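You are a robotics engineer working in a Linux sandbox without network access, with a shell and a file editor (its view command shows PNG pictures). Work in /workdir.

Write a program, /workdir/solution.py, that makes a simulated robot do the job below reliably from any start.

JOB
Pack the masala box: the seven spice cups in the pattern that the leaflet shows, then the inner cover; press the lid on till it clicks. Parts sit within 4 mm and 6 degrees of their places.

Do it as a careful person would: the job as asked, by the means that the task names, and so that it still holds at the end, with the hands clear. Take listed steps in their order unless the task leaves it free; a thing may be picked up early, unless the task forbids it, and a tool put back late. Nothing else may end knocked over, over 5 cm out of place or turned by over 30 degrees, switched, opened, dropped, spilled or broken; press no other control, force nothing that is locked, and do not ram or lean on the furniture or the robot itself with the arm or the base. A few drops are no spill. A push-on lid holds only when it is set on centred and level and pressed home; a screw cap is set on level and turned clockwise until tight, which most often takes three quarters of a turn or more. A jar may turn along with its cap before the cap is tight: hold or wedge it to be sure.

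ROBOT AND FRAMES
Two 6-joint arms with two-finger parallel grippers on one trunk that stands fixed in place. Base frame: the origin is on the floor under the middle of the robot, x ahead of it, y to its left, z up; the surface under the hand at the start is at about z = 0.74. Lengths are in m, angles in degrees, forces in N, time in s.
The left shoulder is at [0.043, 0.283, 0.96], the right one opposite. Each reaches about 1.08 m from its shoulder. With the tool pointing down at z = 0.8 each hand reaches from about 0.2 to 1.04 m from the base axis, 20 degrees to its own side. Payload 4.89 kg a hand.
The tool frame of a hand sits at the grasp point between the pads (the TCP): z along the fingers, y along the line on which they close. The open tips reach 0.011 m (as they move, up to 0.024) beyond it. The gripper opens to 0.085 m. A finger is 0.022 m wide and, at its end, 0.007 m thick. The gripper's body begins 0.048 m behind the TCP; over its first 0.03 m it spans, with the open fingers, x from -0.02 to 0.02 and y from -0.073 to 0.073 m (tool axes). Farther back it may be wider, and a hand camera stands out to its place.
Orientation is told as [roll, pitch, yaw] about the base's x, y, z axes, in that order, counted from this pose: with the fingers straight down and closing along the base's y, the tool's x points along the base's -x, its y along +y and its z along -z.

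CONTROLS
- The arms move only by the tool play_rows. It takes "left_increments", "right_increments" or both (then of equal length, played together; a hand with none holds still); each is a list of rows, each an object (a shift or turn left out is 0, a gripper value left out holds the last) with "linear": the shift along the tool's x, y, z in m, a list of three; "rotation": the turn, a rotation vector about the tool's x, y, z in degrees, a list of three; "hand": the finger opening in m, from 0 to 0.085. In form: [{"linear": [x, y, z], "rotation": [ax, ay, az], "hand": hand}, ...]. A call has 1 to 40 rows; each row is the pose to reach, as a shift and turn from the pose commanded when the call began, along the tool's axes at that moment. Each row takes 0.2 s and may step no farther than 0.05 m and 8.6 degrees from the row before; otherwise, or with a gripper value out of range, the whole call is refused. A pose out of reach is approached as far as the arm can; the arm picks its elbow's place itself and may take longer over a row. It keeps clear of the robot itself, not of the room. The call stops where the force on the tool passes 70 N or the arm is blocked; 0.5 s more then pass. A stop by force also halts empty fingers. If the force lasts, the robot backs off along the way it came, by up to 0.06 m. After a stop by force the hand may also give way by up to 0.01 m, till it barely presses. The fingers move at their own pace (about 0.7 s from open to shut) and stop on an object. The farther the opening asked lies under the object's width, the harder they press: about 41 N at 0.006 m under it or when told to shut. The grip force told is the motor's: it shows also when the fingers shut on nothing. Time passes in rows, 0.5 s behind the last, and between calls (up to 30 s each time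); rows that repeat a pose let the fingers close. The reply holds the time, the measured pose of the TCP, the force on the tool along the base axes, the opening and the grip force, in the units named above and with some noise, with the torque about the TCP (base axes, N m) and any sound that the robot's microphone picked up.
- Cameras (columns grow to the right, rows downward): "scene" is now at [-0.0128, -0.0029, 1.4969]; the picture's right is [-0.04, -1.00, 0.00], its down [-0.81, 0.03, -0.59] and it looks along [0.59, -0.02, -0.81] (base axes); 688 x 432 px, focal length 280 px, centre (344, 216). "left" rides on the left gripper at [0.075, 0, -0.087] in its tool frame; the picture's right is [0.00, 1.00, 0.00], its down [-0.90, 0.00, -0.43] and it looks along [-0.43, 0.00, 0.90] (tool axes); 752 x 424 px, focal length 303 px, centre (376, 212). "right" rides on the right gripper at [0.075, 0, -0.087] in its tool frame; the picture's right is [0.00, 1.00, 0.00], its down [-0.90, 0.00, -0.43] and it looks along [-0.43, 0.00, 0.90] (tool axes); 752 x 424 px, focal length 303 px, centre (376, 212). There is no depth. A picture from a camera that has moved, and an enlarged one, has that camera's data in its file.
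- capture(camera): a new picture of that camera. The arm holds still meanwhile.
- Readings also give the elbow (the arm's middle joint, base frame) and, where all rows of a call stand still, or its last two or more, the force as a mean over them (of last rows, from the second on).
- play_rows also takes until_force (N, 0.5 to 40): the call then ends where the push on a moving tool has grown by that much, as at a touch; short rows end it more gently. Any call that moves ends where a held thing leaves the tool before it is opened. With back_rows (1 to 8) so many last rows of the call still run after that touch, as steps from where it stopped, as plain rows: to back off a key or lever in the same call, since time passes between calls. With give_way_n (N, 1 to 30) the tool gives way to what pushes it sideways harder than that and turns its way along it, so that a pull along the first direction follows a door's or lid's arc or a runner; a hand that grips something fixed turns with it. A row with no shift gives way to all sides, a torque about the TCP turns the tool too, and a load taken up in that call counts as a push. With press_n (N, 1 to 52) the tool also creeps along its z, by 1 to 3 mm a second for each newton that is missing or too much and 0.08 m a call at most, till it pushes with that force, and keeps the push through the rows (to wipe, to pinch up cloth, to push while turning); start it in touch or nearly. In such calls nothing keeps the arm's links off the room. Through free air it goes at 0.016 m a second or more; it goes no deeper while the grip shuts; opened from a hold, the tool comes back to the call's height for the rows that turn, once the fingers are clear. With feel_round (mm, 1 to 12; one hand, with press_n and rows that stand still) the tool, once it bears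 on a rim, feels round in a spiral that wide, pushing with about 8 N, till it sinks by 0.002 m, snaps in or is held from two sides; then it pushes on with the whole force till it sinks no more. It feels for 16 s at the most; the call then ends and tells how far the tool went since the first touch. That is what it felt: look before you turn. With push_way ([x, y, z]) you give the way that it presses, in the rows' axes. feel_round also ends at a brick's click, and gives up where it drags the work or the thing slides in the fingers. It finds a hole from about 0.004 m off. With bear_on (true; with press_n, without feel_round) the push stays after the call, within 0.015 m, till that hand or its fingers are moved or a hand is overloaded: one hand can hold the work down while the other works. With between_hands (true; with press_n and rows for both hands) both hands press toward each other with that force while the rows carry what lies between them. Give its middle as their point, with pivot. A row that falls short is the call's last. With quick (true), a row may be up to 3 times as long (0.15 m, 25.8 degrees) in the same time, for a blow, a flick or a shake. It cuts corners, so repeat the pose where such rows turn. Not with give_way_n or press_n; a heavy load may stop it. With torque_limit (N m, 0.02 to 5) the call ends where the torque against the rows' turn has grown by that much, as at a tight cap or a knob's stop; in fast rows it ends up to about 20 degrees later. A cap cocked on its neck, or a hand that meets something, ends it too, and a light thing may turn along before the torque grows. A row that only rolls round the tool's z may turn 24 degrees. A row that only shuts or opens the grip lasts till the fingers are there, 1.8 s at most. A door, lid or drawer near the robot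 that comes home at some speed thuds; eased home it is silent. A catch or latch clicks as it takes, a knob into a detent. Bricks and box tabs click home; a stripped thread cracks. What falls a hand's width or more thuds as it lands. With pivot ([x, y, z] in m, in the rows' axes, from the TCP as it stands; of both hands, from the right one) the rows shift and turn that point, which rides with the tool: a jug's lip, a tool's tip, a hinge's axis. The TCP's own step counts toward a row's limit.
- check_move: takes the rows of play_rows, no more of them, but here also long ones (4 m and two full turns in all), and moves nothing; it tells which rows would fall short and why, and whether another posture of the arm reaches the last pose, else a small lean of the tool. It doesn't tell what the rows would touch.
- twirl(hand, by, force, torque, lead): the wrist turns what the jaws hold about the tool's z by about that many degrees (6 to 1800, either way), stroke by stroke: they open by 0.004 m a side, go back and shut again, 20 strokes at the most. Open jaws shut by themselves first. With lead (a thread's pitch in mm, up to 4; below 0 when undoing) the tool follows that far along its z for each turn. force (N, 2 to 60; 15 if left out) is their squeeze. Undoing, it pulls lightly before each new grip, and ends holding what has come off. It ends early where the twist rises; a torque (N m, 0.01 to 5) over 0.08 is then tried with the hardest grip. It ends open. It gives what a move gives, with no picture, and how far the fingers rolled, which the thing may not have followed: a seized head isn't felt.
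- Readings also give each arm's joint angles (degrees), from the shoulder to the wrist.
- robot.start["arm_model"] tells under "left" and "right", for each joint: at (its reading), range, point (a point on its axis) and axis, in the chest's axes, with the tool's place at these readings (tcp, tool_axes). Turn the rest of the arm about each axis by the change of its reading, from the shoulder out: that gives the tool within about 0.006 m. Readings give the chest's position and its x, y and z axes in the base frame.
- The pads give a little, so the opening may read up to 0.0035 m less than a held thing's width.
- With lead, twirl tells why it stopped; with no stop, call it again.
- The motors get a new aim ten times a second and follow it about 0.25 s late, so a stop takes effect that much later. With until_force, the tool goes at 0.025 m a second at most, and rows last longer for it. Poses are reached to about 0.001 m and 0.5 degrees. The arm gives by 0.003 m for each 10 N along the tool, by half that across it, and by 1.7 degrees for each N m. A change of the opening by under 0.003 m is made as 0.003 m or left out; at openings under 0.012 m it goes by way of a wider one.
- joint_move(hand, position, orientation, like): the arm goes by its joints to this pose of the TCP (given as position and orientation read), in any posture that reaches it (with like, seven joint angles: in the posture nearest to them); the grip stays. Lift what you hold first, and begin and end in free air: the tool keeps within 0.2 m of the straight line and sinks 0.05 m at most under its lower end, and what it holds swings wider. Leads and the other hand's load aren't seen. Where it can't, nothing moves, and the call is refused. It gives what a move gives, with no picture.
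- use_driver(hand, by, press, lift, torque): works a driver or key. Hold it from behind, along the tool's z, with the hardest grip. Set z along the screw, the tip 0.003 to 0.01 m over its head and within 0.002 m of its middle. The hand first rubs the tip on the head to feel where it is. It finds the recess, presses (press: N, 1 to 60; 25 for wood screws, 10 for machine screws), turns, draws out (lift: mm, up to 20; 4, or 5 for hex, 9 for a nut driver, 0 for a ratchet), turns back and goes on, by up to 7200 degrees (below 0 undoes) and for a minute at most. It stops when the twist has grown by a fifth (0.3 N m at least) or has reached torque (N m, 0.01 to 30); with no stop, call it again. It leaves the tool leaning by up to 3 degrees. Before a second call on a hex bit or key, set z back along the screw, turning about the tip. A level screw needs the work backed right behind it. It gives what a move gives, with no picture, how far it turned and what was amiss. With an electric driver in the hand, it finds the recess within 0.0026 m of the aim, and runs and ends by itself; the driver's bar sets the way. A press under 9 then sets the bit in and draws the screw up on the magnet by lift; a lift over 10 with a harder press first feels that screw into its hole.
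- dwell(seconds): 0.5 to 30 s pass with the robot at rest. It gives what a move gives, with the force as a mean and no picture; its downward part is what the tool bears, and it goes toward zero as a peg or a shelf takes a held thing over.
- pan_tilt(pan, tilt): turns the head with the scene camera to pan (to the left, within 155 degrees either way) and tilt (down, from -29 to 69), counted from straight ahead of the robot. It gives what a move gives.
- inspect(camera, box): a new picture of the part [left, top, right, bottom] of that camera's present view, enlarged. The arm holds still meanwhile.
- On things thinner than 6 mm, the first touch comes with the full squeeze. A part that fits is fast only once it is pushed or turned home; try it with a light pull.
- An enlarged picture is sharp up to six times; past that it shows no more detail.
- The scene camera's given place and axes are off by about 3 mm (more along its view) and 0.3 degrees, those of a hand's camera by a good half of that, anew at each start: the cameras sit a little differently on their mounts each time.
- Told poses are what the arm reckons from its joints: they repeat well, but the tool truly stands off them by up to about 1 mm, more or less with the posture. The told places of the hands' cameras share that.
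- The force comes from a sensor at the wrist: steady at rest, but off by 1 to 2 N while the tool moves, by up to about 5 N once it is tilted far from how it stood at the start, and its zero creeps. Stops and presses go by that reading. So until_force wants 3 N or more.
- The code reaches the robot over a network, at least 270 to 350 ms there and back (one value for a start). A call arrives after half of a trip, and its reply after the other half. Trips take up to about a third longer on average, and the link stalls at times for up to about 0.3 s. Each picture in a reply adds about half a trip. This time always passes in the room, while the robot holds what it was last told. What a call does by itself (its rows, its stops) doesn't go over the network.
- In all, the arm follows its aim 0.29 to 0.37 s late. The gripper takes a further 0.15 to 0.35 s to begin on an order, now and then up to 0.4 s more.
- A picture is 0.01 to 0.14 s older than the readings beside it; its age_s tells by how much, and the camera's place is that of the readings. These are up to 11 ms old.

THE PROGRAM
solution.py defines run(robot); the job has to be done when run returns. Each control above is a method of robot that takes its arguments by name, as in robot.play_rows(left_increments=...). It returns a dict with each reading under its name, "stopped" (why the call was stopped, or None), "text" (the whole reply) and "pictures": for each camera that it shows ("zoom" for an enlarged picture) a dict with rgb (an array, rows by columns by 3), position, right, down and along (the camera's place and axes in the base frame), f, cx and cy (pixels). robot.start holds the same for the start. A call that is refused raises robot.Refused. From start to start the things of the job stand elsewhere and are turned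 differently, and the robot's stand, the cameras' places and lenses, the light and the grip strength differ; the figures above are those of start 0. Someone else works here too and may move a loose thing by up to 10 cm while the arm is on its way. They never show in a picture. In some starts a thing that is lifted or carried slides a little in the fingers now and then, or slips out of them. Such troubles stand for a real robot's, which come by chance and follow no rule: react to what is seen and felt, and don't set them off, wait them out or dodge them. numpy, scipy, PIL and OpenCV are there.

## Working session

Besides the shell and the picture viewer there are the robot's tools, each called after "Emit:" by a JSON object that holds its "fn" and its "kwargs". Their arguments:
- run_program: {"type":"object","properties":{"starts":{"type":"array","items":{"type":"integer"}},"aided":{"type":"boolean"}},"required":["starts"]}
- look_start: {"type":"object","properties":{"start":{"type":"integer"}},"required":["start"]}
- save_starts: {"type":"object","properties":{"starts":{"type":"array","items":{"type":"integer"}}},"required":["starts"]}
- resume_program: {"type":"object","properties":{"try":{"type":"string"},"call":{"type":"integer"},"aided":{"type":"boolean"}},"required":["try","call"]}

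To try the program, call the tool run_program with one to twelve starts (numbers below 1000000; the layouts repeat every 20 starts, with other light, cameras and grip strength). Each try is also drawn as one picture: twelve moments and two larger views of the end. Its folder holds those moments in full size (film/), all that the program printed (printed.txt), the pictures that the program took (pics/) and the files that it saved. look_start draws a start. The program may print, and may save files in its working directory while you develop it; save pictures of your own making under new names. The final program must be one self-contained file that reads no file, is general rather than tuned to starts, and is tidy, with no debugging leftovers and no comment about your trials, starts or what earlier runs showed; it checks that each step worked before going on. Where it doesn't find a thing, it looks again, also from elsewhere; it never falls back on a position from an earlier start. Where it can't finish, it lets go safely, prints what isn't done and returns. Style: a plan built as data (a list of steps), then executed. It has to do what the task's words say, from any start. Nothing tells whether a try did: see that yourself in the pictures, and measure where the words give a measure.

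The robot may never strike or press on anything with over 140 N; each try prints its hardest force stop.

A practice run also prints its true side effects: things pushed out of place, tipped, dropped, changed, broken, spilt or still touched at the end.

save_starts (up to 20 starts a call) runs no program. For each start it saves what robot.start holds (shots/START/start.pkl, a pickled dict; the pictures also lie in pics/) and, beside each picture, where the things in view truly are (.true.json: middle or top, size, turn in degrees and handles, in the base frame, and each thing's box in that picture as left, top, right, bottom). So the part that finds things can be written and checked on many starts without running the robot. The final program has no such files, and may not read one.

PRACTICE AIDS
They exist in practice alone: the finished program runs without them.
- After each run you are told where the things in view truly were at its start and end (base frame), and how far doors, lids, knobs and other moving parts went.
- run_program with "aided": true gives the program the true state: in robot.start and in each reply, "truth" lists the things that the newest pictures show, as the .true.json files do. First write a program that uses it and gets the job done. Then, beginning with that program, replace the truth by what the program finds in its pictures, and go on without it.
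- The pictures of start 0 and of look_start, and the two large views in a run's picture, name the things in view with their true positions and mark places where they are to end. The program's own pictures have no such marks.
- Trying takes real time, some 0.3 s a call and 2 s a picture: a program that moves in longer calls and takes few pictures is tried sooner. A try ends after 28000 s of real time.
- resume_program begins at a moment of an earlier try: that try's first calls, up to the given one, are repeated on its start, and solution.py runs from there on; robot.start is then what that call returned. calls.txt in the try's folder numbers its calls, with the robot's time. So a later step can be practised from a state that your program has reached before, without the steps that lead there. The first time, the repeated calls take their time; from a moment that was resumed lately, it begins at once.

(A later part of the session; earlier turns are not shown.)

```bash
cd /workdir && ls dev && cat dev/vision.py
```

```text
data.py
e1.py
e2.py
leaf.py
lib0.py
logm.py
mont.py
pol.py
rect.py
survey.py
t1.py
t2.py
t3.py
t4.py
t5.py
v0.py
vision.py
"""Pack a masala box: seven spice cups as its leaflet shows, the inner cover, then the lid."""
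from dataclasses import dataclass, field

import cv2
import numpy as np
from scipy.optimize import least_squares, linear_sum_assignment
from scipy.spatial.transform import Rotation

# ---------------------------------------------------------------- the parts (m)

UP = np.array([0.0, 0.0, 1.0])
TABLE_Z = 0.74                      # roughly; each hand feels for the exact height
WORK_AREA = ((0.22, 1.12), (-0.80, 0.80))


@dataclass(frozen=True)
class Shape:
    """A round part. Its pose is the middle of its foot and the direction of its axis."""
    radius: float
    height: float
    circles: tuple                  # (radius, height, width): a thin rim, or an edge if width is 0
    knob: tuple = None              # (radius, length)


CUP = Shape(0.028, 0.036, ((0.0269, 0.036, 0.0013),))
BOX = Shape(0.091, 0.049, ((0.0888, 0.049, 0.0014),))
COVER = Shape(0.087, 0.019, ((0.0865, 0.003, 0), (0.0796, 0.0033, 0)), (0.009, 0.016))
LID = Shape(0.095, 0.046, ((0.0937, 0.0104, 0), (0.0833, 0.015, 0)), (0.014, 0.018))
SPICE_LEVEL = 0.029                 # top of the spice over the cup's foot
BOX_FLOOR = 0.004
LID_SEAT = 0.040                    # the lid's foot over the box's foot once it is home
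PITCH = 0.0588                      # from the middle cup to the six round it
SHEET = (0.42, 0.30)


def unit(vector):
    return vector / np.linalg.norm(vector)


def heading(degrees):
    return np.array([np.cos(np.radians(degrees)), np.sin(np.radians(degrees))])


def apart(a, b):
    """Level distance between two places."""
    return float(np.linalg.norm(np.asarray(a)[:2] - np.asarray(b)[:2]))


def angle_between(a, b):
    return float(np.degrees(np.arccos(np.clip(np.dot(a, b), -1, 1))))


def plane_axes(normal):
    first = unit(np.cross([0.0, 1.0, 0.0], normal))
    return np.array([first, np.cross(normal, first)])


def ring_points(centre, radii, axis=UP, count=36):
    """Points on circles round an axis: count x len(radii) x 3."""
    outward = heading(np.arange(count) * 360 / count).T @ plane_axes(axis)
    return centre + outward[:, None] * np.asarray(radii)[None, :, None]


# ---------------------------------------------------------------- seeing

class View:
    """A picture with its camera. For a hand camera, it knows what the gripper hides."""

    def __init__(self, picture, tool=None, opening=0.0, mount=None):
        self.image = np.sqrt(np.asarray(picture["rgb"], np.float32) / 255)
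        self.axes = np.array([picture["right"], picture["down"], picture["along"]], float)
        self.eye = np.array(picture["position"], float)
        self.focal = picture["f"]
        self.middle = np.array([picture["cx"], picture["cy"]], float)
        self.tool, self.opening = tool, opening
        if mount is not None:
            self.eye += tool[1] @ mount

    def pixel(self, points):
        local = (np.asarray(points) - self.eye) @ self.axes.T
        return self.middle + self.focal * local[..., :2] / np.maximum(local[..., 2:], 1e-3)

    def ray(self, pixel):
        return np.append((np.asarray(pixel) - self.middle) / self.focal, 1) @ self.axes

    def colours(self, points):
        uv = (self.pixel(points) - 0.5).astype(np.float32)
        return cv2.remap(self.image, uv[..., 0], uv[..., 1], cv2.INTER_LINEAR,
                         borderMode=cv2.BORDER_REPLICATE)

    def sees(self, points):
        uv = self.pixel(points)
        seen = ((uv > 2) & (uv < np.array(self.image.shape[1::-1]) - 2)).all(-1)
        if self.tool is not None:
            place, axes = self.tool
            eye, local = (self.eye - place) @ axes, (points - place) @ axes
            for face in (0.014, 0.0, -0.014):
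                share = (face - eye[0]) / np.minimum(local[..., 0] - eye[0], -1e-6)
                y = np.abs(eye[1] + share * (local[..., 1] - eye[1])) - self.opening / 2
                z = eye[2] + share * (local[..., 2] - eye[2])
                finger = (z < 0.026) & (y > -0.005) & (y < 0.011 + np.maximum(0.012 - z, 0))
                seen &= ~((share < 1) & (finger | (z < -0.03)))
        return seen


def stitch(tiles):
    """One picture from enlarged pictures of equal scale, all from the same camera place."""
    cx, cy = (max(tile[key] for tile in tiles) for key in ("cx", "cy"))
    corners = [(round(cy - tile["cy"]), round(cx - tile["cx"])) for tile in tiles]
    rows, columns = tiles[0]["rgb"].shape[:2]
    canvas = np.zeros((*(np.max(corners, 0) + (rows, columns)), 3), np.uint8)
    for tile, (top, left) in zip(tiles, corners):
        canvas[top:top + rows, left:left + columns] = tile["rgb"]
    return {**tiles[0], "rgb": canvas, "cx": cx, "cy": cy}


@dataclass
class Fit:
    """Where a part was seen, and the share of its visible circles that the picture bears out."""
    foot: np.ndarray
    axis: np.ndarray
    support: float

    @property
    def tilt(self):
        return angle_between(self.axis, UP)


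def ring_score(flat, seen, radius):
    """For each pixel, the share of a circle round it (radius in pixels) that edges run along."""
    flat, seen = cv2.GaussianBlur(flat, (0, 0), 0.7), seen.astype(np.float32)
    gx, gy = (cv2.Sobel(flat, cv2.CV_32F, *order, scale=1 / 8) for order in ((0, 1), (1, 0)))
    weight = seen / ((gx * gx + gy * gy).sum(-1) + 0.012 ** 2)
    span = np.arange(-round(radius) - 3, round(radius) + 4)
    u, v = np.meshgrid(span, span, indexing="ij")
    ring = np.exp(-(np.hypot(u, v) - radius) ** 2)
    ring, twice = ring / ring.sum(), 2 * np.arctan2(v, u)

    def round_ring(image, factor):
        return cv2.filter2D(image, -1, ring * factor, borderType=cv2.BORDER_CONSTANT)

    along = (round_ring((gx * gx - gy * gy).sum(-1) * weight, np.cos(twice))
             + round_ring((2 * gx * gy).sum(-1) * weight, np.sin(twice)))
    return along / np.maximum(round_ring(seen, 1), 0.7)


def circle_candidates(view, shape, foot_z, area, count, least=0.2, cell=0.002):
    """The likeliest feet of a level part within an area, each with its score."""
    margin = shape.radius + 3 * cell
    xs, ys = (np.arange(low - margin, high + margin, cell) for low, high in area)
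    x, y = np.meshgrid(xs, ys, indexing="ij")
    score = np.zeros(x.shape, np.float32)
    for radius, height, _ in shape.circles:
        points = np.dstack([x, y, np.full(x.shape, foot_z + height)])
        score += ring_score(view.colours(points), view.sees(points), radius / cell)
    score /= len(shape.circles)
    score[(x < area[0][0]) | (x > area[0][1]) | (y < area[1][0]) | (y > area[1][1])] = 0
    found = []
    while len(found) < count and score.max() > least:
        best = np.unravel_index(np.argmax(score), score.shape)
        found.append((np.array([x[best], y[best], foot_z]), float(score[best])))
        score[np.hypot(x - x[best], y - y[best]) < 0.012] = 0
    return found


STRIP_STEP = 0.0002


def circle_response(view, foot, axis, circle, window):
    """How much each point near a circle looks like it: angles x radial offsets."""
    radius, height, width = circle
    blur = np.linalg.norm(foot - view.eye) / view.focal
    reach = max(3, round(max(width, 1.3 * blur if width else 0.8 * blur) / STRIP_STEP))
    half = round(window / STRIP_STEP) + reach + 3
    offsets = np.arange(-half, half + 1) * STRIP_STEP
    points = ring_points(foot + height * axis, radius + offsets, axis, 120)
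    side = np.cross(axis, points[:, -1:] - points[:, :1]) * 0.0006 / np.ptp(offsets)
    strip = sum(view.colours(points + k * side) for k in (-1, 0, 1)) / 3
    strip = cv2.GaussianBlur(strip, (0, 0), sigmaX=1.2, sigmaY=0.01)
    inner, outer = np.roll(strip, reach, 1), np.roll(strip, -reach, 1)
    step = outer - inner
    if width:       # a rim's colour is no blend of the colours on its two sides
        blend = np.clip(((strip - inner) * step).sum(-1) / ((step ** 2).sum(-1) + 1e-6), 0, 1)
        response = np.linalg.norm(strip - inner - blend[..., None] * step, axis=-1)
    else:
        response = np.linalg.norm(step, axis=-1) / 2
    seen = view.sees(points[:, half])
    response[:, :reach] = response[:, -reach:] = response[~seen] = 0
    return offsets, points, response, seen


def best_shift(view, shape, foot, axis, search):
    """The shift across its axis, up to `search`, that lays a part's circles on the picture."""
    steps = np.arange(-search, search + 1e-6, 0.0004)
    shifts = np.dstack(np.meshgrid(steps, steps)).reshape(-1, 2) @ plane_axes(axis)
    total = 0
    for circle in shape.circles:
        offsets, points, response, _ = circle_response(view, foot, axis, circle, 1.5 * search)
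        response = cv2.GaussianBlur(response / (response + 0.04), (0, 0), sigmaX=2, sigmaY=0.01)
        outward = (points[:, -1] - points[:, 0]) / np.ptp(offsets)
        column = np.round((shifts @ outward.T - offsets[0]) / STRIP_STEP).astype(int)
        total = total + response[np.arange(len(outward)), column].sum(1)
    return shifts[np.argmax(total)]


def circle_marks(view, shape, foot, axis, window):
    """Rays to the points that look most like the circles, with weight, radius and height."""
    marks, visible = [], 0
    for circle in shape.circles:
        offsets, points, response, seen = circle_response(view, foot, axis, circle, window)
        near = np.exp(-0.5 * (offsets / window) ** 2) * (np.abs(offsets) <= window + 0.0003)
        rows = np.arange(len(response))[:, None]
        peak = np.argmax(response * near, 1)[:, None]
        around = np.clip(peak + np.arange(-3, 4), 0, len(offsets) - 1)
        top = response[rows, around]
        top = np.maximum(top - 0.6 * top.max(1, keepdims=True), 0) + 1e-9
        rays = (points[rows, around] * top[..., None]).sum(1) / top.sum(1)[:, None] - view.eye
        strength = response[rows, peak][:, 0]
        table = np.c_[rays, strength / (strength + 0.04), np.tile(circle[:2], (len(rays), 1))]
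        marks.append(table[strength > 0.012])
        visible += seen.sum()
    return np.vstack(marks), max(visible, 40 * len(shape.circles))


def fit_part(view, shape, foot, axis=UP, freedom=2, search=0.004, windows=(0.002, 0.001)):
    """Refine a pose: 2 freedoms shift it level, 3 also up and down, 5 also tilt it."""
    foot = foot + best_shift(view, shape, foot, axis, search)
    blur = max(1.0, np.linalg.norm(foot - view.eye) / view.focal / 0.0009)
    for window in blur * np.array(windows):
        marks, visible = circle_marks(view, shape, foot, axis, window)
        if len(marks) < 12:
            return Fit(foot, axis, 0.0)
        rays, weights, radii, heights = marks[:, :3], *marks[:, 3:].T

        def posed(change):
            change = np.pad(change, (0, 5 - freedom))
            return foot + change[:3], unit(axis + np.append(change[3:], 0) / shape.radius)

        def misses(change):
            place, direction = posed(change)
            centres = place + heights[:, None] * direction - view.eye
            hits = rays * ((centres @ direction) / (rays @ direction))[:, None]
            return np.linalg.norm(hits - centres, axis=1) - radii

        change = least_squares(lambda c: misses(c) * weights, np.zeros(freedom), loss="cauchy",
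                               f_scale=window / 8, x_scale=0.001, max_nfev=25).x
        support = (np.abs(misses(change)) < 0.0004 * blur).sum() / visible
        foot, axis = posed(change)
    return Fit(foot, axis, float(support))


def patch_colour(view, points):
    """Log colour of the visible points, or None if hardly any is visible."""
    seen = view.sees(points)
    if seen.sum() < 8:
        return None
    return 2 * np.log(np.median(view.colours(points)[seen], axis=0) + 0.1)


def table_colour(view, shape, foot):
    return patch_colour(view, ring_points(foot, shape.radius + np.array([0.03, 0.04, 0.05])))


def spice_colour(view, foot):
    return patch_colour(view, ring_points(foot + SPICE_LEVEL * UP, np.linspace(0.003, 0.017, 8)))


# ---------------------------------------------------------------- the leaflet

def four_corners(contour):
    """Corners of a four-sided outline from its fitted sides: top left first, then clockwise."""
    rough = cv2.approxPolyDP(cv2.convexHull(contour), 0.04 * cv2.arcLength(contour, True), True)
    if len(rough) != 4:
        return None
    rough, outline = rough[:, 0].astype(float), contour[:, 0].astype(np.float32)
    spokes = rough - rough.mean(0)
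    rough = rough[np.argsort(np.arctan2(spokes[:, 1], spokes[:, 0]))]
    sides = []
    for start, end in zip(rough, np.roll(rough, -1, 0)):
        length, way = np.linalg.norm(end - start), unit(end - start)
        along, across = ((outline - start) @ np.array([way, [-way[1], way[0]]]).T / length).T
        points = outline[(along > 0.05) & (along < 0.95) & (np.abs(across) < 0.06)]
        if len(points) < 10:
            return None
        dx, dy, x, y = cv2.fitLine(points, cv2.DIST_L1, 0, 0.01, 0.01)[:, 0]
        sides.append(np.cross([x, y, 1], [x + dx, y + dy, 1]))
    corners = np.cross(np.roll(sides, 1, 0), sides)
    return corners[:, :2] / corners[:, 2:] + 0.5


def find_sheet(view):
    """The leaflet's corners in the room: a pale rectangle of its size that stands on the table."""
    pale = cv2.GaussianBlur(view.image.min(-1), (0, 0), 0.7)
    brush = np.ones((max(3, round(view.focal / 70)),) * 2, np.uint8)
    best, least = None, 0.12
    for level in np.arange(0.45, 0.95, 0.05):
        contours, _ = cv2.findContours((pale > level).astype(np.uint8), cv2.RETR_EXTERNAL,
                                       cv2.CHAIN_APPROX_NONE)
        for contour in contours:
            if cv2.contourArea(contour) < (0.15 * view.focal) ** 2:
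                continue
            solid = cv2.drawContours(np.zeros(pale.shape, np.uint8), [contour], -1, 1, cv2.FILLED)
            pieces, _ = cv2.findContours(cv2.morphologyEx(solid, cv2.MORPH_OPEN, brush),
                                         cv2.RETR_EXTERNAL, cv2.CHAIN_APPROX_NONE)
            corners = four_corners(max(pieces, key=cv2.contourArea)) if pieces else None
            if corners is None:
                continue
            rays = np.array([view.ray(corner) for corner in corners])
            depths = np.linalg.lstsq((rays[1:] * [[1], [-1], [1]]).T, rays[0], rcond=None)[0]
            sheet = rays * np.append(1, depths)[:, None]
            sheet = view.eye + sheet * SHEET[0] / np.linalg.norm(sheet[1] - sheet[0])
            across, down = sheet[1] - sheet[0], sheet[3] - sheet[0]
            misfit = (abs(np.linalg.norm(down) - SHEET[1]) + abs(across @ down) / SHEET[0]
                      + abs(across[2]) + abs(sheet[2:, 2].mean() - TABLE_Z))
            if misfit < least:
                best, least = sheet, misfit
    return best


def read_pattern(view, sheet):
    """The leaflet's last panel, the box from above, as a list of (bearing, colour).

    The top of the drawing is the far side of the box, bearing 0. The ring comes first, clockwise
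    and ending with the top cup, as in the leaflet's list of parts. The middle cup has no bearing.
    """
    cell = 0.0007
    right, down = sheet[1] - sheet[0], sheet[3] - sheet[0]
    u, v = np.meshgrid(np.arange(0.63, 1, cell / SHEET[0]), np.arange(0.5, 1, cell / SHEET[1]))
    panel = sheet[0] + u[..., None] * right + v[..., None] * down
    flat, seen = view.colours(panel), view.sees(panel)
    scores = {radius: ring_score(flat, seen, radius) for radius in range(45, 95)}
    best = max(score.max() for score in scores.values())
    outline = max(radius for radius, score in scores.items() if score.max() > 0.8 * best)
    if best < 0.5:
        return None
    middle = panel[np.unravel_index(np.argmax(scores[outline]), u.shape)]
    to_sheet = -np.array([down / SHEET[1], right / SHEET[0]]) * (outline - 1) * cell / LID.radius

    def disc(bearing, inner, outer):
        spots = ring_points(np.zeros(3), np.linspace(inner, outer, 5), count=18)[..., :2]
        return middle + (spots + (0 if bearing is None else PITCH * heading(bearing))) @ to_sheet

    def unevenness(top):
        discs = [view.colours(disc(top - 60 * k, 0.010, 0.024)) for k in range(6)]
        return np.mean([colours.std((0, 1)).mean() for colours in discs])

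    top = 15 * round(min(range(-30, 30), key=unevenness) / 15)
    if unevenness(top) > 0.6 * unevenness(top + 30):
        return None
    pattern = [(top - 60 * k, patch_colour(view, disc(top - 60 * k, 0.004, 0.018)))
               for k in range(1, 7)]
    pattern.append((None, patch_colour(view, disc(None, 0.018, 0.022))))
    return None if any(colour is None for _, colour in pattern) else pattern


def colour_gaps(first, second):
    """Gaps between two lists of log colours; brightness, which light changes, counts less."""
    gap = np.asarray(first)[:, None] - np.asarray(second)[None]
    bright = gap.mean(-1, keepdims=True)
    return ((gap - bright) ** 2).sum(-1) + 0.5 * bright[..., 0] ** 2


def match_to_print(printed, spices):
    """For each printed colour, the index of its spice. Print has its own cast and contrast."""
    def standard(colours):
        colours = np.array(colours) - np.mean(colours, 0)
        return colours / colours.std()

    return linear_sum_assignment(colour_gaps(standard(printed), standard(spices)))[1]
```

```bash
cd /workdir && cat dev/lib0.py dev/e2.py
```

```text
import numpy as np, json, cv2, pickle
from scipy.spatial.transform import Rotation as Rot
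R0=np.diag([-1.,1.,-1.])
def ori(yaw,pitch=0,roll=0): return Rot.from_euler('xyz',[roll,pitch,yaw],degrees=True).as_matrix()@R0
class Bot:
    def __init__(s,robot):
        s.r=robot; s.last=dict(robot.start); s.T={}; s.note(robot.start)
    def note(s,rep):
        for k,v in rep.items():
            if k!='pictures': s.last[k]=v
        for t in rep.get('truth',[]) or []: s.T[t['name']]=t
        return rep
    def pose(s,h):
        o=s.last[h+'_orientation']; return np.array(s.last[h+'_position']), ori(o[2],o[1],o[0])
    def rows(s,h,p,R=None,hand=None,step=0.04,hold=0):
        p0,Rc=s.pose(h); R=Rc if R is None else R
        d=Rc.T@(np.array(p)-p0); rv=Rot.from_matrix(Rc.T@R).as_rotvec(degrees=True)
        n=int(max(1,np.ceil(np.linalg.norm(d)/step),np.ceil(np.linalg.norm(rv)/8)))
        rows=[{'linear':list(d*k/n),'rotation':list(rv*k/n)} for k in list(range(1,n+1))+[n]*hold]
        if hand is not None:
            for r in rows: r['hand']=hand
        return rows
    def go(s,h,p,R=None,hand=None,step=0.04,hold=0,**kw):
        return s.note(s.r.play_rows(**{h+'_increments':s.rows(h,p,R,hand,step,hold)},**kw))
    def grip(s,h,w,n=1): return s.note(s.r.play_rows(**{h+'_increments':[{'hand':w}]*n}))
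    def cap(s,c): return s.note(s.r.capture(camera=c))
    def show(s,h,tag,rep=None):
        l=s.last
        print(tag,'t',l['time_s'],l[h+'_position'],l[h+'_orientation'],'F',l[h+'_wrist_force'],'M',l[h+'_wrist_torque'],'op',l[h+'_opening'],'g',l[h+'_grasp_force'],'stop',(l['stopped'] or '')[:60])
    def c(s,n):
        return np.array([t for k,t in s.T.items() if n in k][0]['centre'])
    def t(s,n):
        t=[t for k,t in s.T.items() if n in k][0]; return t['centre'],t['tilt'],t['foot_top_z']
    def smooth(s,h,pts,R=None,hand=None,v=0.2,hold=0,**kw):
        p0,Rc=s.pose(h); R=Rc if R is None else R
        P=np.array([p0]+[np.array(p,float) for p in pts]); L=np.r_[0,np.cumsum(np.linalg.norm(np.diff(P,axis=0),axis=1))]
        rv=Rot.from_matrix(Rc.T@R).as_rotvec(degrees=True)
        n=int(min(40-hold,max(1,np.ceil(L[-1]*1.57/(v*0.2)),np.ceil(np.linalg.norm(rv)*1.57/8))))
        rows=[]
        for k in list(range(1,n+1))+[n]*hold:
            f=(1-np.cos(np.pi*k/n))/2
            p=np.array([np.interp(f*L[-1],L,P[:,i]) for i in range(3)])
            r={'linear':list(Rc.T@(p-p0)),'rotation':list(rv*f)}
            if hand is not None: r['hand']=hand
            rows.append(r)
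        return s.note(s.r.play_rows(**{h+'_increments':rows},**kw))
    def shot(s,cam,tag,box=None):
        rep=s.note(s.r.capture(camera=cam) if box is None else s.r.inspect(camera=cam,box=box))
        pic=rep['pictures'][cam if box is None else 'zoom']
        s.log=getattr(s,'log',[]); s.log.append(dict(tag=tag,cam=cam,pic={k:v for k,v in pic.items() if k!='rgb'},png=cv2.imencode('.png',pic['rgb'])[1],truth=rep.get('truth'),state={k:v for k,v in s.last.items() if k.startswith(('left','right'))}))
        return pic
    def save(s): pickle.dump(s.log,open('log.pkl','wb'))
PARK={'left':[0.5,0.5,1.08],'right':[0.5,-0.5,1.08]}
OUT=open('out.txt','w')
import builtins
def print(*a): builtins.print(*a,file=OUT,flush=True)
def snd(r):
    return [l for l in r['text'].split('\n') if not l.startswith(('left','right','chest','head','time'))]
def run(robot):
    b=Bot(robot)
    try: job(b,robot)
    finally: b.save()
def job(b,robot):
    for h in PARK: b.smooth(h,[PARK[h]],ori(0),v=0.24,hand=0.022)
    sc=b.shot('scene','overview')
    b.note(robot.pan_tilt(pan=0,tilt=50)); sc=b.shot('scene','overview')
    for box in ([114,70,364,227],[324,70,574,227],[114,187,364,344],[324,187,574,344]): b.shot('scene','tile',box)
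    for h in ('left','right'):
        B=b.c('round masala')
        for yaw,z in ((-60,0.90),(0,0.90),(60,0.90),(0,0.86)):
            b.smooth(h,[[B[0],B[1],z]],ori(yaw),v=0.24); b.shot(h,'calib'); B2=b.c('round masala')
            if np.linalg.norm(B2-B)>0.003: print('MOVED box',B,B2); B=B2
        b.smooth(h,[[B[0],B[1],0.78]],ori(0)); b.go(h,[B[0],B[1],0.762],ori(0),step=0.002,until_force=3); b.show(h,'floor')
        b.smooth(h,[[B[0],B[1],0.88],PARK[h]],ori(0),v=0.24)
    slots={'turmeric':None,'chilli':0,'coriander':-60,'cumin':-120,'cardamom':180,'salt':120,'mustard':60}
    last=None
    for n,a in slots.items():
        c=b.c(n); h='left' if c[1]>b.c('round masala')[1]+0.03 else 'right'
        if last and last!=h: b.smooth(last,[PARK[last]],ori(0),v=0.24)
        last=h
        b.smooth(h,[[c[0],c[1],0.87]],ori(0),hand=0.022,v=0.24); b.shot(h,'look '+n); c2=b.c(n)
        if np.linalg.norm(c2-c)>0.003: print('MOVED',n,c,c2); b.smooth(h,[[c2[0],c2[1],0.87]],ori(0)); b.shot(h,'look '+n)
        c=b.c(n)
        b.smooth(h,[[c[0],c[1],0.812]],ori(0)); b.shot(h,'near '+n); c2=b.c(n)
        if np.linalg.norm(c2-c)>0.003: print('MOVED late',n,c,c2); c=c2; b.smooth(h,[[c[0],c[1],0.812]],ori(0))
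        b.go(h,[c[0],c[1],0.7942],ori(0),step=0.004,until_force=4)
        b.grip(h,0.039); p0,_=b.pose(h)
        r=b.smooth(h,[[c[0],c[1],0.857]],ori(0),v=0.12); b.shot(h,'held '+n); o1=b.c(n)-b.pose(h)[0]; t1=b.t(n)[1]
        if r['stopped'] or snd(r): print(snd(r))
        B=b.c('round masala'); t=B[:2]+(0 if a is None else 0.059*np.array([np.cos(np.radians(a)),np.sin(np.radians(a))]))
        Y=ori(0 if a is None else (a+90)%180-90)
        r=b.smooth(h,[[t[0],t[1],0.857]],Y,v=0.18); b.shot(h,'over '+n); o2=b.c(n)-b.pose(h)[0]
        if r['stopped'] or snd(r): print(snd(r))
        print(n,h,'off',np.round(o1*1e3,1),t1,np.round(o2*1e3,1),b.t(n)[1],'op',b.last[h+'_opening'],b.last[h+'_wrist_force'])
        if np.linalg.norm(o2-o1)>0.02: print('LOST',b.t(n)); b.grip(h,0.022); continue
        B=b.c('round masala'); t=B[:2]+(0 if a is None else 0.059*np.array([np.cos(np.radians(a)),np.sin(np.radians(a))]))
        q=t-o2[:2]
        b.smooth(h,[[q[0],q[1],0.857]],Y)
        r=b.go(h,[q[0],q[1],p0[2]+0.0045],Y,step=0.005,until_force=4); b.show(h,'   set'); b.shot(h,'set '+n); print('   err',np.round((b.c(n)[:2]-t)*1e3,1),b.t(n))
        b.grip(h,0.024); b.smooth(h,[[q[0],q[1],0.87]],Y); b.shot(h,'placed '+n)
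        print('   err',np.round((b.c(n)[:2]-t)*1e3,1),b.t(n))
    for n,h,zg,w in (('inner cover','right',0.7705,0.04),('domed','left',0.7935,0.05)):
        if last and last!=h: b.smooth(last,[PARK[last]],ori(0),v=0.24)
        last=h; B=b.c('round masala')
        b.smooth(h,[[B[0],B[1],0.90]],ori(0),hand=0.085,v=0.24); b.shot(h,'box before '+n)
        c=b.c(n)
        b.smooth(h,[[c[0],c[1],0.88]],ori(0),hand=w,v=0.24); b.shot(h,'look '+n); c=b.c(n)
        b.smooth(h,[[c[0],c[1],0.83]],ori(0)); b.shot(h,'near '+n); c=b.c(n)
        b.smooth(h,[[c[0],c[1],0.83]],ori(0))
        b.go(h,[c[0],c[1],zg-0.008],ori(0),step=0.004,until_force=4); b.show(h,'touch '+n)
        p,_=b.pose(h); b.go(h,p+[0,0,0.004],ori(0)); b.grip(h,0.0); b.show(h,'grip'); p,_=b.pose(h)
        r=b.smooth(h,[p+[0,0,0.07]],ori(0),v=0.12); b.shot(h,'held '+n); print(snd(r)); b.show(h,'held'); o1=b.c(n)-b.pose(h)[0]
        r=b.smooth(h,[[B[0],B[1],p[2]+0.07]],ori(0),v=0.18); b.shot(h,'over '+n); print(snd(r)); o2=b.c(n)-b.pose(h)[0]; B=b.c('round masala')
        print(n,h,'off',np.round(o1*1e3,1),np.round(o2*1e3,1),b.t(n))
        q=B[:2]-o2[:2]
        b.smooth(h,[[q[0],q[1],p[2]+0.06]],ori(0)); b.shot(h,'over '+n)
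        r=b.go(h,[q[0],q[1],p[2]+0.02],ori(0),step=0.002,until_force=4); b.show(h,'   set'); print(snd(r)); b.shot(h,'set '+n); print(b.t(n))
        if h=='left':
            for F in (10,15,20,30,40):
                r=b.note(robot.play_rows(left_increments=[{}]*6,press_n=F)); b.show(h,f'press {F}'); print(snd(r)); b.shot(h,'pressed'); print(b.t(n))
                if 'snap' in r['text']: break
        b.grip(h,w); p,_=b.pose(h); b.smooth(h,[p+[0,0,0.07]],ori(0)); b.shot(h,'placed '+n); print(b.t(n),b.t('round masala'))
    b.smooth(last,[PARK[last]],ori(0),v=0.24); b.shot('scene','end')
```

```bash
cd /workdir && cat dev/t5.py dev/data.py dev/logm.py; cat shots/0/pics/*scene.true.json 2>/dev/null | head -80; ls shots/0 shots/0/pics
```

```text
import sys; sys.path.insert(0,'dev')
from data import *; from vision import *
np.set_printoptions(precision=2,suppress=True,linewidth=200)
for e in load('runs/008_start4','calib'): print(e['cam'],e['state'][e['cam']+'_position'],T(e,'round masala')['centre'],T(e,'round masala')['yaw'])
R0=np.diag([-1.,1.,-1.])
def mk(e,m=None):
    h=e['cam']; st=e['state']; R=Rotation.from_euler('xyz',st[h+'_orientation'],degrees=True).as_matrix()@R0
    return View(e['pic'],(np.array(st[h+'_position']),R),st[h+'_opening'],m)
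out={}; rng=np.random.default_rng(0)
for run in ('11','12','15','16','10'):
  E=list(load('runs/008_start'+run,'.'))
  for h in ('left','right'):
    A=[];y=[]
    for e in E:
        if e['tag']=='calib' and e['cam']==h:
            c=np.array([*T(e,'round masala')['centre'][:2],0.74]); v=mk(e)
            f=fit_part(v,BOX,c,freedom=3); A.append(np.c_[np.eye(3)[:,:2],-v.tool[1]]); y.append(f.foot-[0,0,0.74])
    x=np.linalg.lstsq(np.vstack(A),np.concatenate(y),rcond=None)[0]; m=x[2:]; B=np.array([*x[:2],0.74])
    for e in E:
        if e['cam']!=h or e['tag']=='calib': continue
        if run=='10' and 'domed' in e['tag'] and not re.match('look|near',e['tag']): continue
        v=mk(e,m); w=e['tag'].split(); kind=w[-1] if w[-1] in('cover','domed') else 'cup'
        if w[0] in('over','placed','box') and e['tag']!='placed domed':
            C=circle_candidates(v,BOX,0.74,[(B[0]-.12,B[0]+.12),(B[1]-.12,B[1]+.12)],3)
            F=[fit_part(v,BOX,c) for c,s in C]; k=int(np.argmin([apart(f.foot,B) for f in F]))
            out.setdefault(('box',w[0],kind if kind!='cup' else w[1][:4] if w[0]=='over' else ''),[]).append([*(F[k].foot-B)[:2]*1e3,k,C[k][1],F[k].support,max([f.support for f in F if apart(f.foot,B)>0.002]+[0])])
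        if kind!='cup' and w[0] in('look','held','over','near','placed'):
            sh=COVER if kind=='cover' else LID; t=T(e,kind); c=np.array(t['centre'])-UP*sh.height/2
            f=fit_part(v,sh,c+rng.uniform(-.003,.003,3),freedom=5,windows=(0.004,0.002,0.001))
            out.setdefault((kind,w[0]),[]).append([*(f.foot-c)*1e3,*np.degrees(f.axis[:2]),t['tilt'],f.support])
for k in sorted(out): a=np.array(out[k]); print(k,len(a),'mean',a.mean(0),'sd',a.std(0)[:5],'min',a.min(0)[-3:],'max',a.max(0)[-1].round(2))
import pickle,cv2,numpy as np,glob,re
def load(pat,tag):
    for d in sorted(glob.glob(pat)):
        try: log=pickle.load(open(d+'/log.pkl','rb'))
        except FileNotFoundError: continue
        for e in log:
            if re.search(tag,e['tag']):
                e=dict(e); p=dict(e['pic']); p['rgb']=cv2.imdecode(e['png'],1); e['pic']=p; e['run']=d.split('/')[-1]
                e['T']={t['name']:t for t in (e.get('truth') or [])}
                yield e
def T(e,n):
    for k,t in e['T'].items():
        if n in k: return t
def samp(p,P):
    D=P-p['position']; z=D@p['along']
    return cv2.remap(p['rgb'],(p['cx']-.5+p['f']*(D@p['right'])/z).astype(np.float32),(p['cy']-.5+p['f']*(D@p['down'])/z).astype(np.float32),cv2.INTER_LINEAR)
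import sys,pickle,cv2,numpy as np,re
log=pickle.load(open(sys.argv[1]+'/log.pkl','rb')); pat=sys.argv[2]; cols=int(sys.argv[3]) if len(sys.argv)>3 else 2
L=[]
for e in log:
    if re.search(pat,e['tag']):
        i=cv2.imdecode(e['png'],1)[:,:,::-1]; c=np.zeros((432,752,3),np.uint8); c[:i.shape[0],:i.shape[1]]=i; cv2.putText(c,e['tag']+' '+e['cam'],(3,16),0,0.6,(0,255,255),2); L.append(c)
L=L[:cols*4]
while len(L)%cols: L.append(np.zeros_like(L[0]))
m=np.vstack([np.hstack(L[i:i+cols]) for i in range(0,len(L),cols)])
if m.shape[1]>1510: m=cv2.resize(m,None,fx=1504/m.shape[1],fy=1504/m.shape[1],interpolation=cv2.INTER_AREA)
cv2.imwrite('view/a.png',m)
{"time_s": 0.0, "things": [{"name": "round masala box", "centre": [0.599, -0.044, 0.764], "size": [0.182, 0.182, 0.049], "yaw": -94.0, "tilt": 0, "foot_top_z": [0.74, 0.789], "box": [321, 172, 375, 221]}, {"name": "turmeric cup", "centre": [0.383, -0.262, 0.758], "size": [0.056, 0.056, 0.036], "yaw": -4.0, "tilt": 0, "foot_top_z": [0.74, 0.776], "box": [415, 239, 436, 260]}, {"name": "chilli powder cup", "centre": [0.436, -0.119, 0.758], "size": [0.056, 0.056, 0.036], "yaw": 132.0, "tilt": 0, "foot_top_z": [0.74, 0.776], "box": [366, 226, 385, 246]}, {"name": "mustard seed cup", "centre": [0.67, -0.517, 0.758], "size": [0.056, 0.056, 0.036], "yaw": -120.0, "tilt": 0, "foot_top_z": [0.74, 0.776], "box": [469, 169, 488, 186]}, {"name": "salt cup", "centre": [0.433, 0.116, 0.758], "size": [0.056, 0.056, 0.036], "yaw": -103.0, "tilt": 0, "foot_top_z": [0.74, 0.776], "box": [289, 229, 308, 250]}, {"name": "cardamom cup", "centre": [0.5, -0.282, 0.758], "size": [0.056, 0.056, 0.036], "yaw": -6.0, "tilt": 0, "foot_top_z": [0.74, 0.776], "box": [415, 208, 433, 227]}, {"name": "cumin cup", "centre": [0.368, 0.222, 0.758], "size": [0.056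, 0.056, 0.036], "yaw": -54.0, "tilt": 0, "foot_top_z": [0.74, 0.776], "box": [250, 249, 271, 271]}, {"name": "coriander seed cup", "centre": [0.791, -0.445, 0.758], "size": [0.056, 0.056, 0.036], "yaw": -69.0, "tilt": 0, "foot_top_z": [0.74, 0.776], "box": [442, 147, 458, 163]}, {"name": "white-rimmed inner cover", "centre": [0.699, -0.258, 0.749], "size": [0.174, 0.174, 0.019], "yaw": -93.0, "tilt": 0, "foot_top_z": [0.74, 0.759], "box": [381, 161, 429, 195]}, {"name": "domed masala box lid", "centre": [0.694, 0.331, 0.763], "size": [0.189, 0.189, 0.046], "yaw": -70.0, "tilt": 0, "foot_top_z": [0.74, 0.786], "box": [217, 163, 270, 203]}, {"name": "masala box leaflet", "centre": [0.924, -0.063, 0.873], "size": [0.42, 0.193, 0.265], "yaw": -89.0, "tilt": 0, "foot_top_z": [0.74, 1.005], "box": [289, 67, 409, 157]}]}shots/0:
pics
start.pkl

shots/0/pics:
000_left.json
000_left.png
000_left.true.json
000_right.json
000_right.png
000_right.true.json
000_scene.json
000_scene.png
000_scene.true.json
```

View /workdir/start0/pics/000_scene.png

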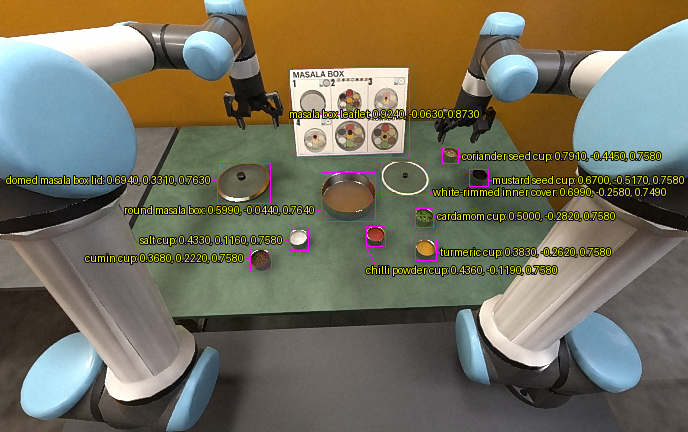

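```bash
cd /workdir && cat runs/008_start10/out.txt | cut -c1-220 | head -90; ls runs/008_start10; head -30 runs/008_start10/calls.txt; tail -3 runs/008_start10/calls.txt
```

```text
floor t 31.7 [0.8243, 0.0047, 0.768] [0.1, 0.0, 0.1] F [-1.0, 0.1, 1.8] M [0.03, -0.1, 0.01] op 0.0221 g 0.0 stop stopped in row 9 (left hand): the force on the tool changed 
floor t 59.3 [0.824, 0.005, 0.7679] [0.0, 0.0, -0.1] F [-0.3, -0.3, 1.2] M [0.03, 0.0, -0.01] op 0.0221 g 0.1 stop stopped in row 10 (right hand): the force on the tool change
turmeric right off [ -0.2   0.  -35. ] 1 [ -0.6   0.1 -35. ] 2 op 0.0396 [-0.1, -0.3, -0.9]
   set t 86.0 [0.8251, 0.0056, 0.7981] [0.3, -0.1, -0.1] F [0.1, 0.0, -0.1] M [0.0, 0.03, 0.0] op 0.0396 g 0.1 stop 
   err [1. 1.] ([0.825, 0.006, 0.763], 1, [0.744, 0.782])
   err [1. 1.] ([0.825, 0.006, 0.762], 0, [0.744, 0.78])
chilli left off [ -0.2   0.7 -35.1] 1 [  1.2   0.9 -34.9] 1 op 0.04 [0.7, -0.8, -0.4]
   set t 116.4 [0.8819, 0.0041, 0.7983] [0.0, -0.3, 0.1] F [-0.1, -0.6, -0.4] M [0.09, -0.01, 0.01] op 0.04 g 0.0 stop 
   err [-1.  0.] ([0.882, 0.005, 0.763], 1, [0.744, 0.781])
   err [-1.  0.] ([0.882, 0.005, 0.762], 0, [0.744, 0.78])
coriander right off [  0.3  -0.1 -34.5] 0 [ -0.3   0.3 -35.2] 1 op 0.0408 [-0.4, -0.3, -0.3]
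   set t 147.5 [0.8543, -0.0466, 0.7973] [0.4, 0.0, -59.7] F [-0.1, 0.1, -0.2] M [-0.01, -0.01, 0.0] op 0.0408 g 0.1 stop 
   err [0.5 0.1] ([0.854, -0.046, 0.762], 0, [0.744, 0.78])
   err [2.5 1.1] ([0.856, -0.045, 0.762], 0, [0.744, 0.78])
cumin left off [  0.7  -0.1 -35.2] 1 [ -0.2  -0.1 -34.4] 1 op 0.04 [-0.1, 0.2, -0.3]
   set t 179.2 [0.7936, -0.0459, 0.7984] [-0.1, -0.2, 60.2] F [-0.3, 0.0, -0.3] M [0.02, -0.03, 0.02] op 0.04 g 0.1 stop 
   err [-0.5  0.1] ([0.794, -0.046, 0.764], 1, [0.745, 0.782])
   err [-0.5  0.1] ([0.794, -0.046, 0.762], 0, [0.744, 0.78])
cardamom right off [  0.1   0.3 -35.7] 1 [  0.7  -0.1 -34.9] 1 op 0.04 [0.3, -0.2, -1.5]
   set t 209.6 [0.7643, 0.0053, 0.7991] [0.0, -0.2, 0.2] F [0.8, -0.3, -0.6] M [0.05, 0.12, 0.0] op 0.04 g 0.2 stop 
   err [-1. -0.] ([0.764, 0.005, 0.764], 1, [0.745, 0.782])
   err [ 0. -0.] ([0.765, 0.005, 0.762], 0, [0.744, 0.78])
salt left off [  0.3   0.1 -36. ] 1 [  0.5   0.4 -35.3] 1 op 0.0396 [-0.6, 0.7, -0.5]
   set t 239.3 [0.794, 0.0558, 0.7989] [-0.2, 0.4, -59.7] F [-0.1, -0.3, -0.5] M [0.06, -0.01, 0.02] op 0.0396 g 0.1 stop 
   err [-0.5 -0.1] ([0.794, 0.056, 0.763], 1, [0.745, 0.782])
   err [-0.5 -0.1] ([0.794, 0.056, 0.762], 0, [0.744, 0.78])
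mustard right off [ -0.1  -0.2 -35.3] 0 [  0.1  -0.2 -36.2] 0 op 0.0396 [0.5, 0.0, -0.8]
   set t 269.9 [0.8523, 0.0561, 0.7991] [-0.2, -0.5, 59.9] F [-0.3, -0.6, -1.0] M [0.07, -0.05, 0.01] op 0.0396 g 0.1 stop 
   err [-1.5  0.9] ([0.852, 0.057, 0.763], 0, [0.745, 0.781])
   err [-0.5  0.9] ([0.853, 0.057, 0.762], 0, [0.744, 0.78])
touch inner cover t 289.7 [0.8964, -0.3741, 0.7652] [0.0, 0.1, 0.0] F [0.2, -0.4, 0.3] M [0.06, 0.02, 0.0] op 0.0404 g 0.2 stop stopped in row 17 (right hand): the force on the tool change
grip t 292.5 [0.8961, -0.3743, 0.7692] [0.0, -0.4, 0.0] F [-0.4, -0.1, -0.8] M [0.02, -0.05, -0.03] op 0.018 g 20.9 stop 
[]
held t 294.5 [0.8971, -0.3742, 0.839] [0.0, 0.1, 0.0] F [-0.8, 0.1, -1.1] M [-0.02, -0.11, -0.01] op 0.018 g 20.8 stop 
[]
inner cover right off [ -0.1   0.2 -20. ] [ -0.4   0.4 -20.5] ([0.823, 0.005, 0.819], 1, [0.809, 0.83])
   set t 304.9 [0.8245, 0.0048, 0.8093] [0.0, 0.1, -0.1] F [-0.2, -0.2, 0.4] M [-0.01, -0.04, 0.01] op 0.018 g 20.5 stop stopped in row 13 (right hand): the force on the tool change
["stopped in row 13 (right hand): the force on the tool changed by as much as was asked; the commanded pose now lies on the row's line, as far along as the tool got"]
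([0.824, 0.005, 0.789], 0, [0.78, 0.799])
([0.824, 0.005, 0.789], 0, [0.78, 0.799]) ([0.824, 0.005, 0.764], 0, [0.74, 0.789])
touch domed t 329.5 [0.8086, 0.2498, 0.7855] [0.0, 0.2, 0.1] F [0.1, -0.3, 0.3] M [0.05, 0.04, 0.02] op 0.0504 g 0.0 stop 
grip t 332.8 [0.8083, 0.25, 0.7898] [0.0, -0.2, 0.0] F [-0.5, -0.1, 0.8] M [0.27, 0.05, 0.04] op 0.0281 g 20.8 stop 
['stopped in row 5 (left hand): the held thing left the tool; the commanded pose is now the measured one']
held t 334.5 [0.8083, 0.25, 0.8595] [0.0, 0.0, 0.1] F [-0.4, -0.6, 0.2] M [0.09, -0.03, -0.01] op 0.0 g 16.7 stop 
[]
domed left off [ -1.3   0.  -96.5] [-16.7 245.3 -96.4] ([0.807, 0.25, 0.763], 0, [0.74, 0.786])
calls.txt
film
film.png
log.pkl
out.txt
pics
printed.txt
solution.py
1 2.8 s play_rows
2 5.8 s play_rows
3 6.1 s capture
4 7.6 s pan_tilt
5 8.0 s capture
6 8.5 s inspect
7 9.0 s inspect
8 9.5 s inspect
9 10.0 s inspect
10 15.3 s play_rows
11 15.7 s capture
12 19.2 s play_rows
13 19.5 s capture
14 23.0 s play_rows
15 23.4 s capture
16 26.9 s play_rows
17 27.2 s capture
18 29.1 s play_rows
19 31.7 s play_rows
20 37.6 s play_rows
21 42.8 s play_rows
22 43.1 s capture
23 46.6 s play_rows
24 46.9 s capture
25 50.5 s play_rows
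26 50.8 s capture
27 54.3 s play_rows
28 54.6 s capture
29 56.5 s play_rows
30 59.3 s play_rows
185 338.4 s capture
186 340.6 s play_rows
187 340.9 s capture
```

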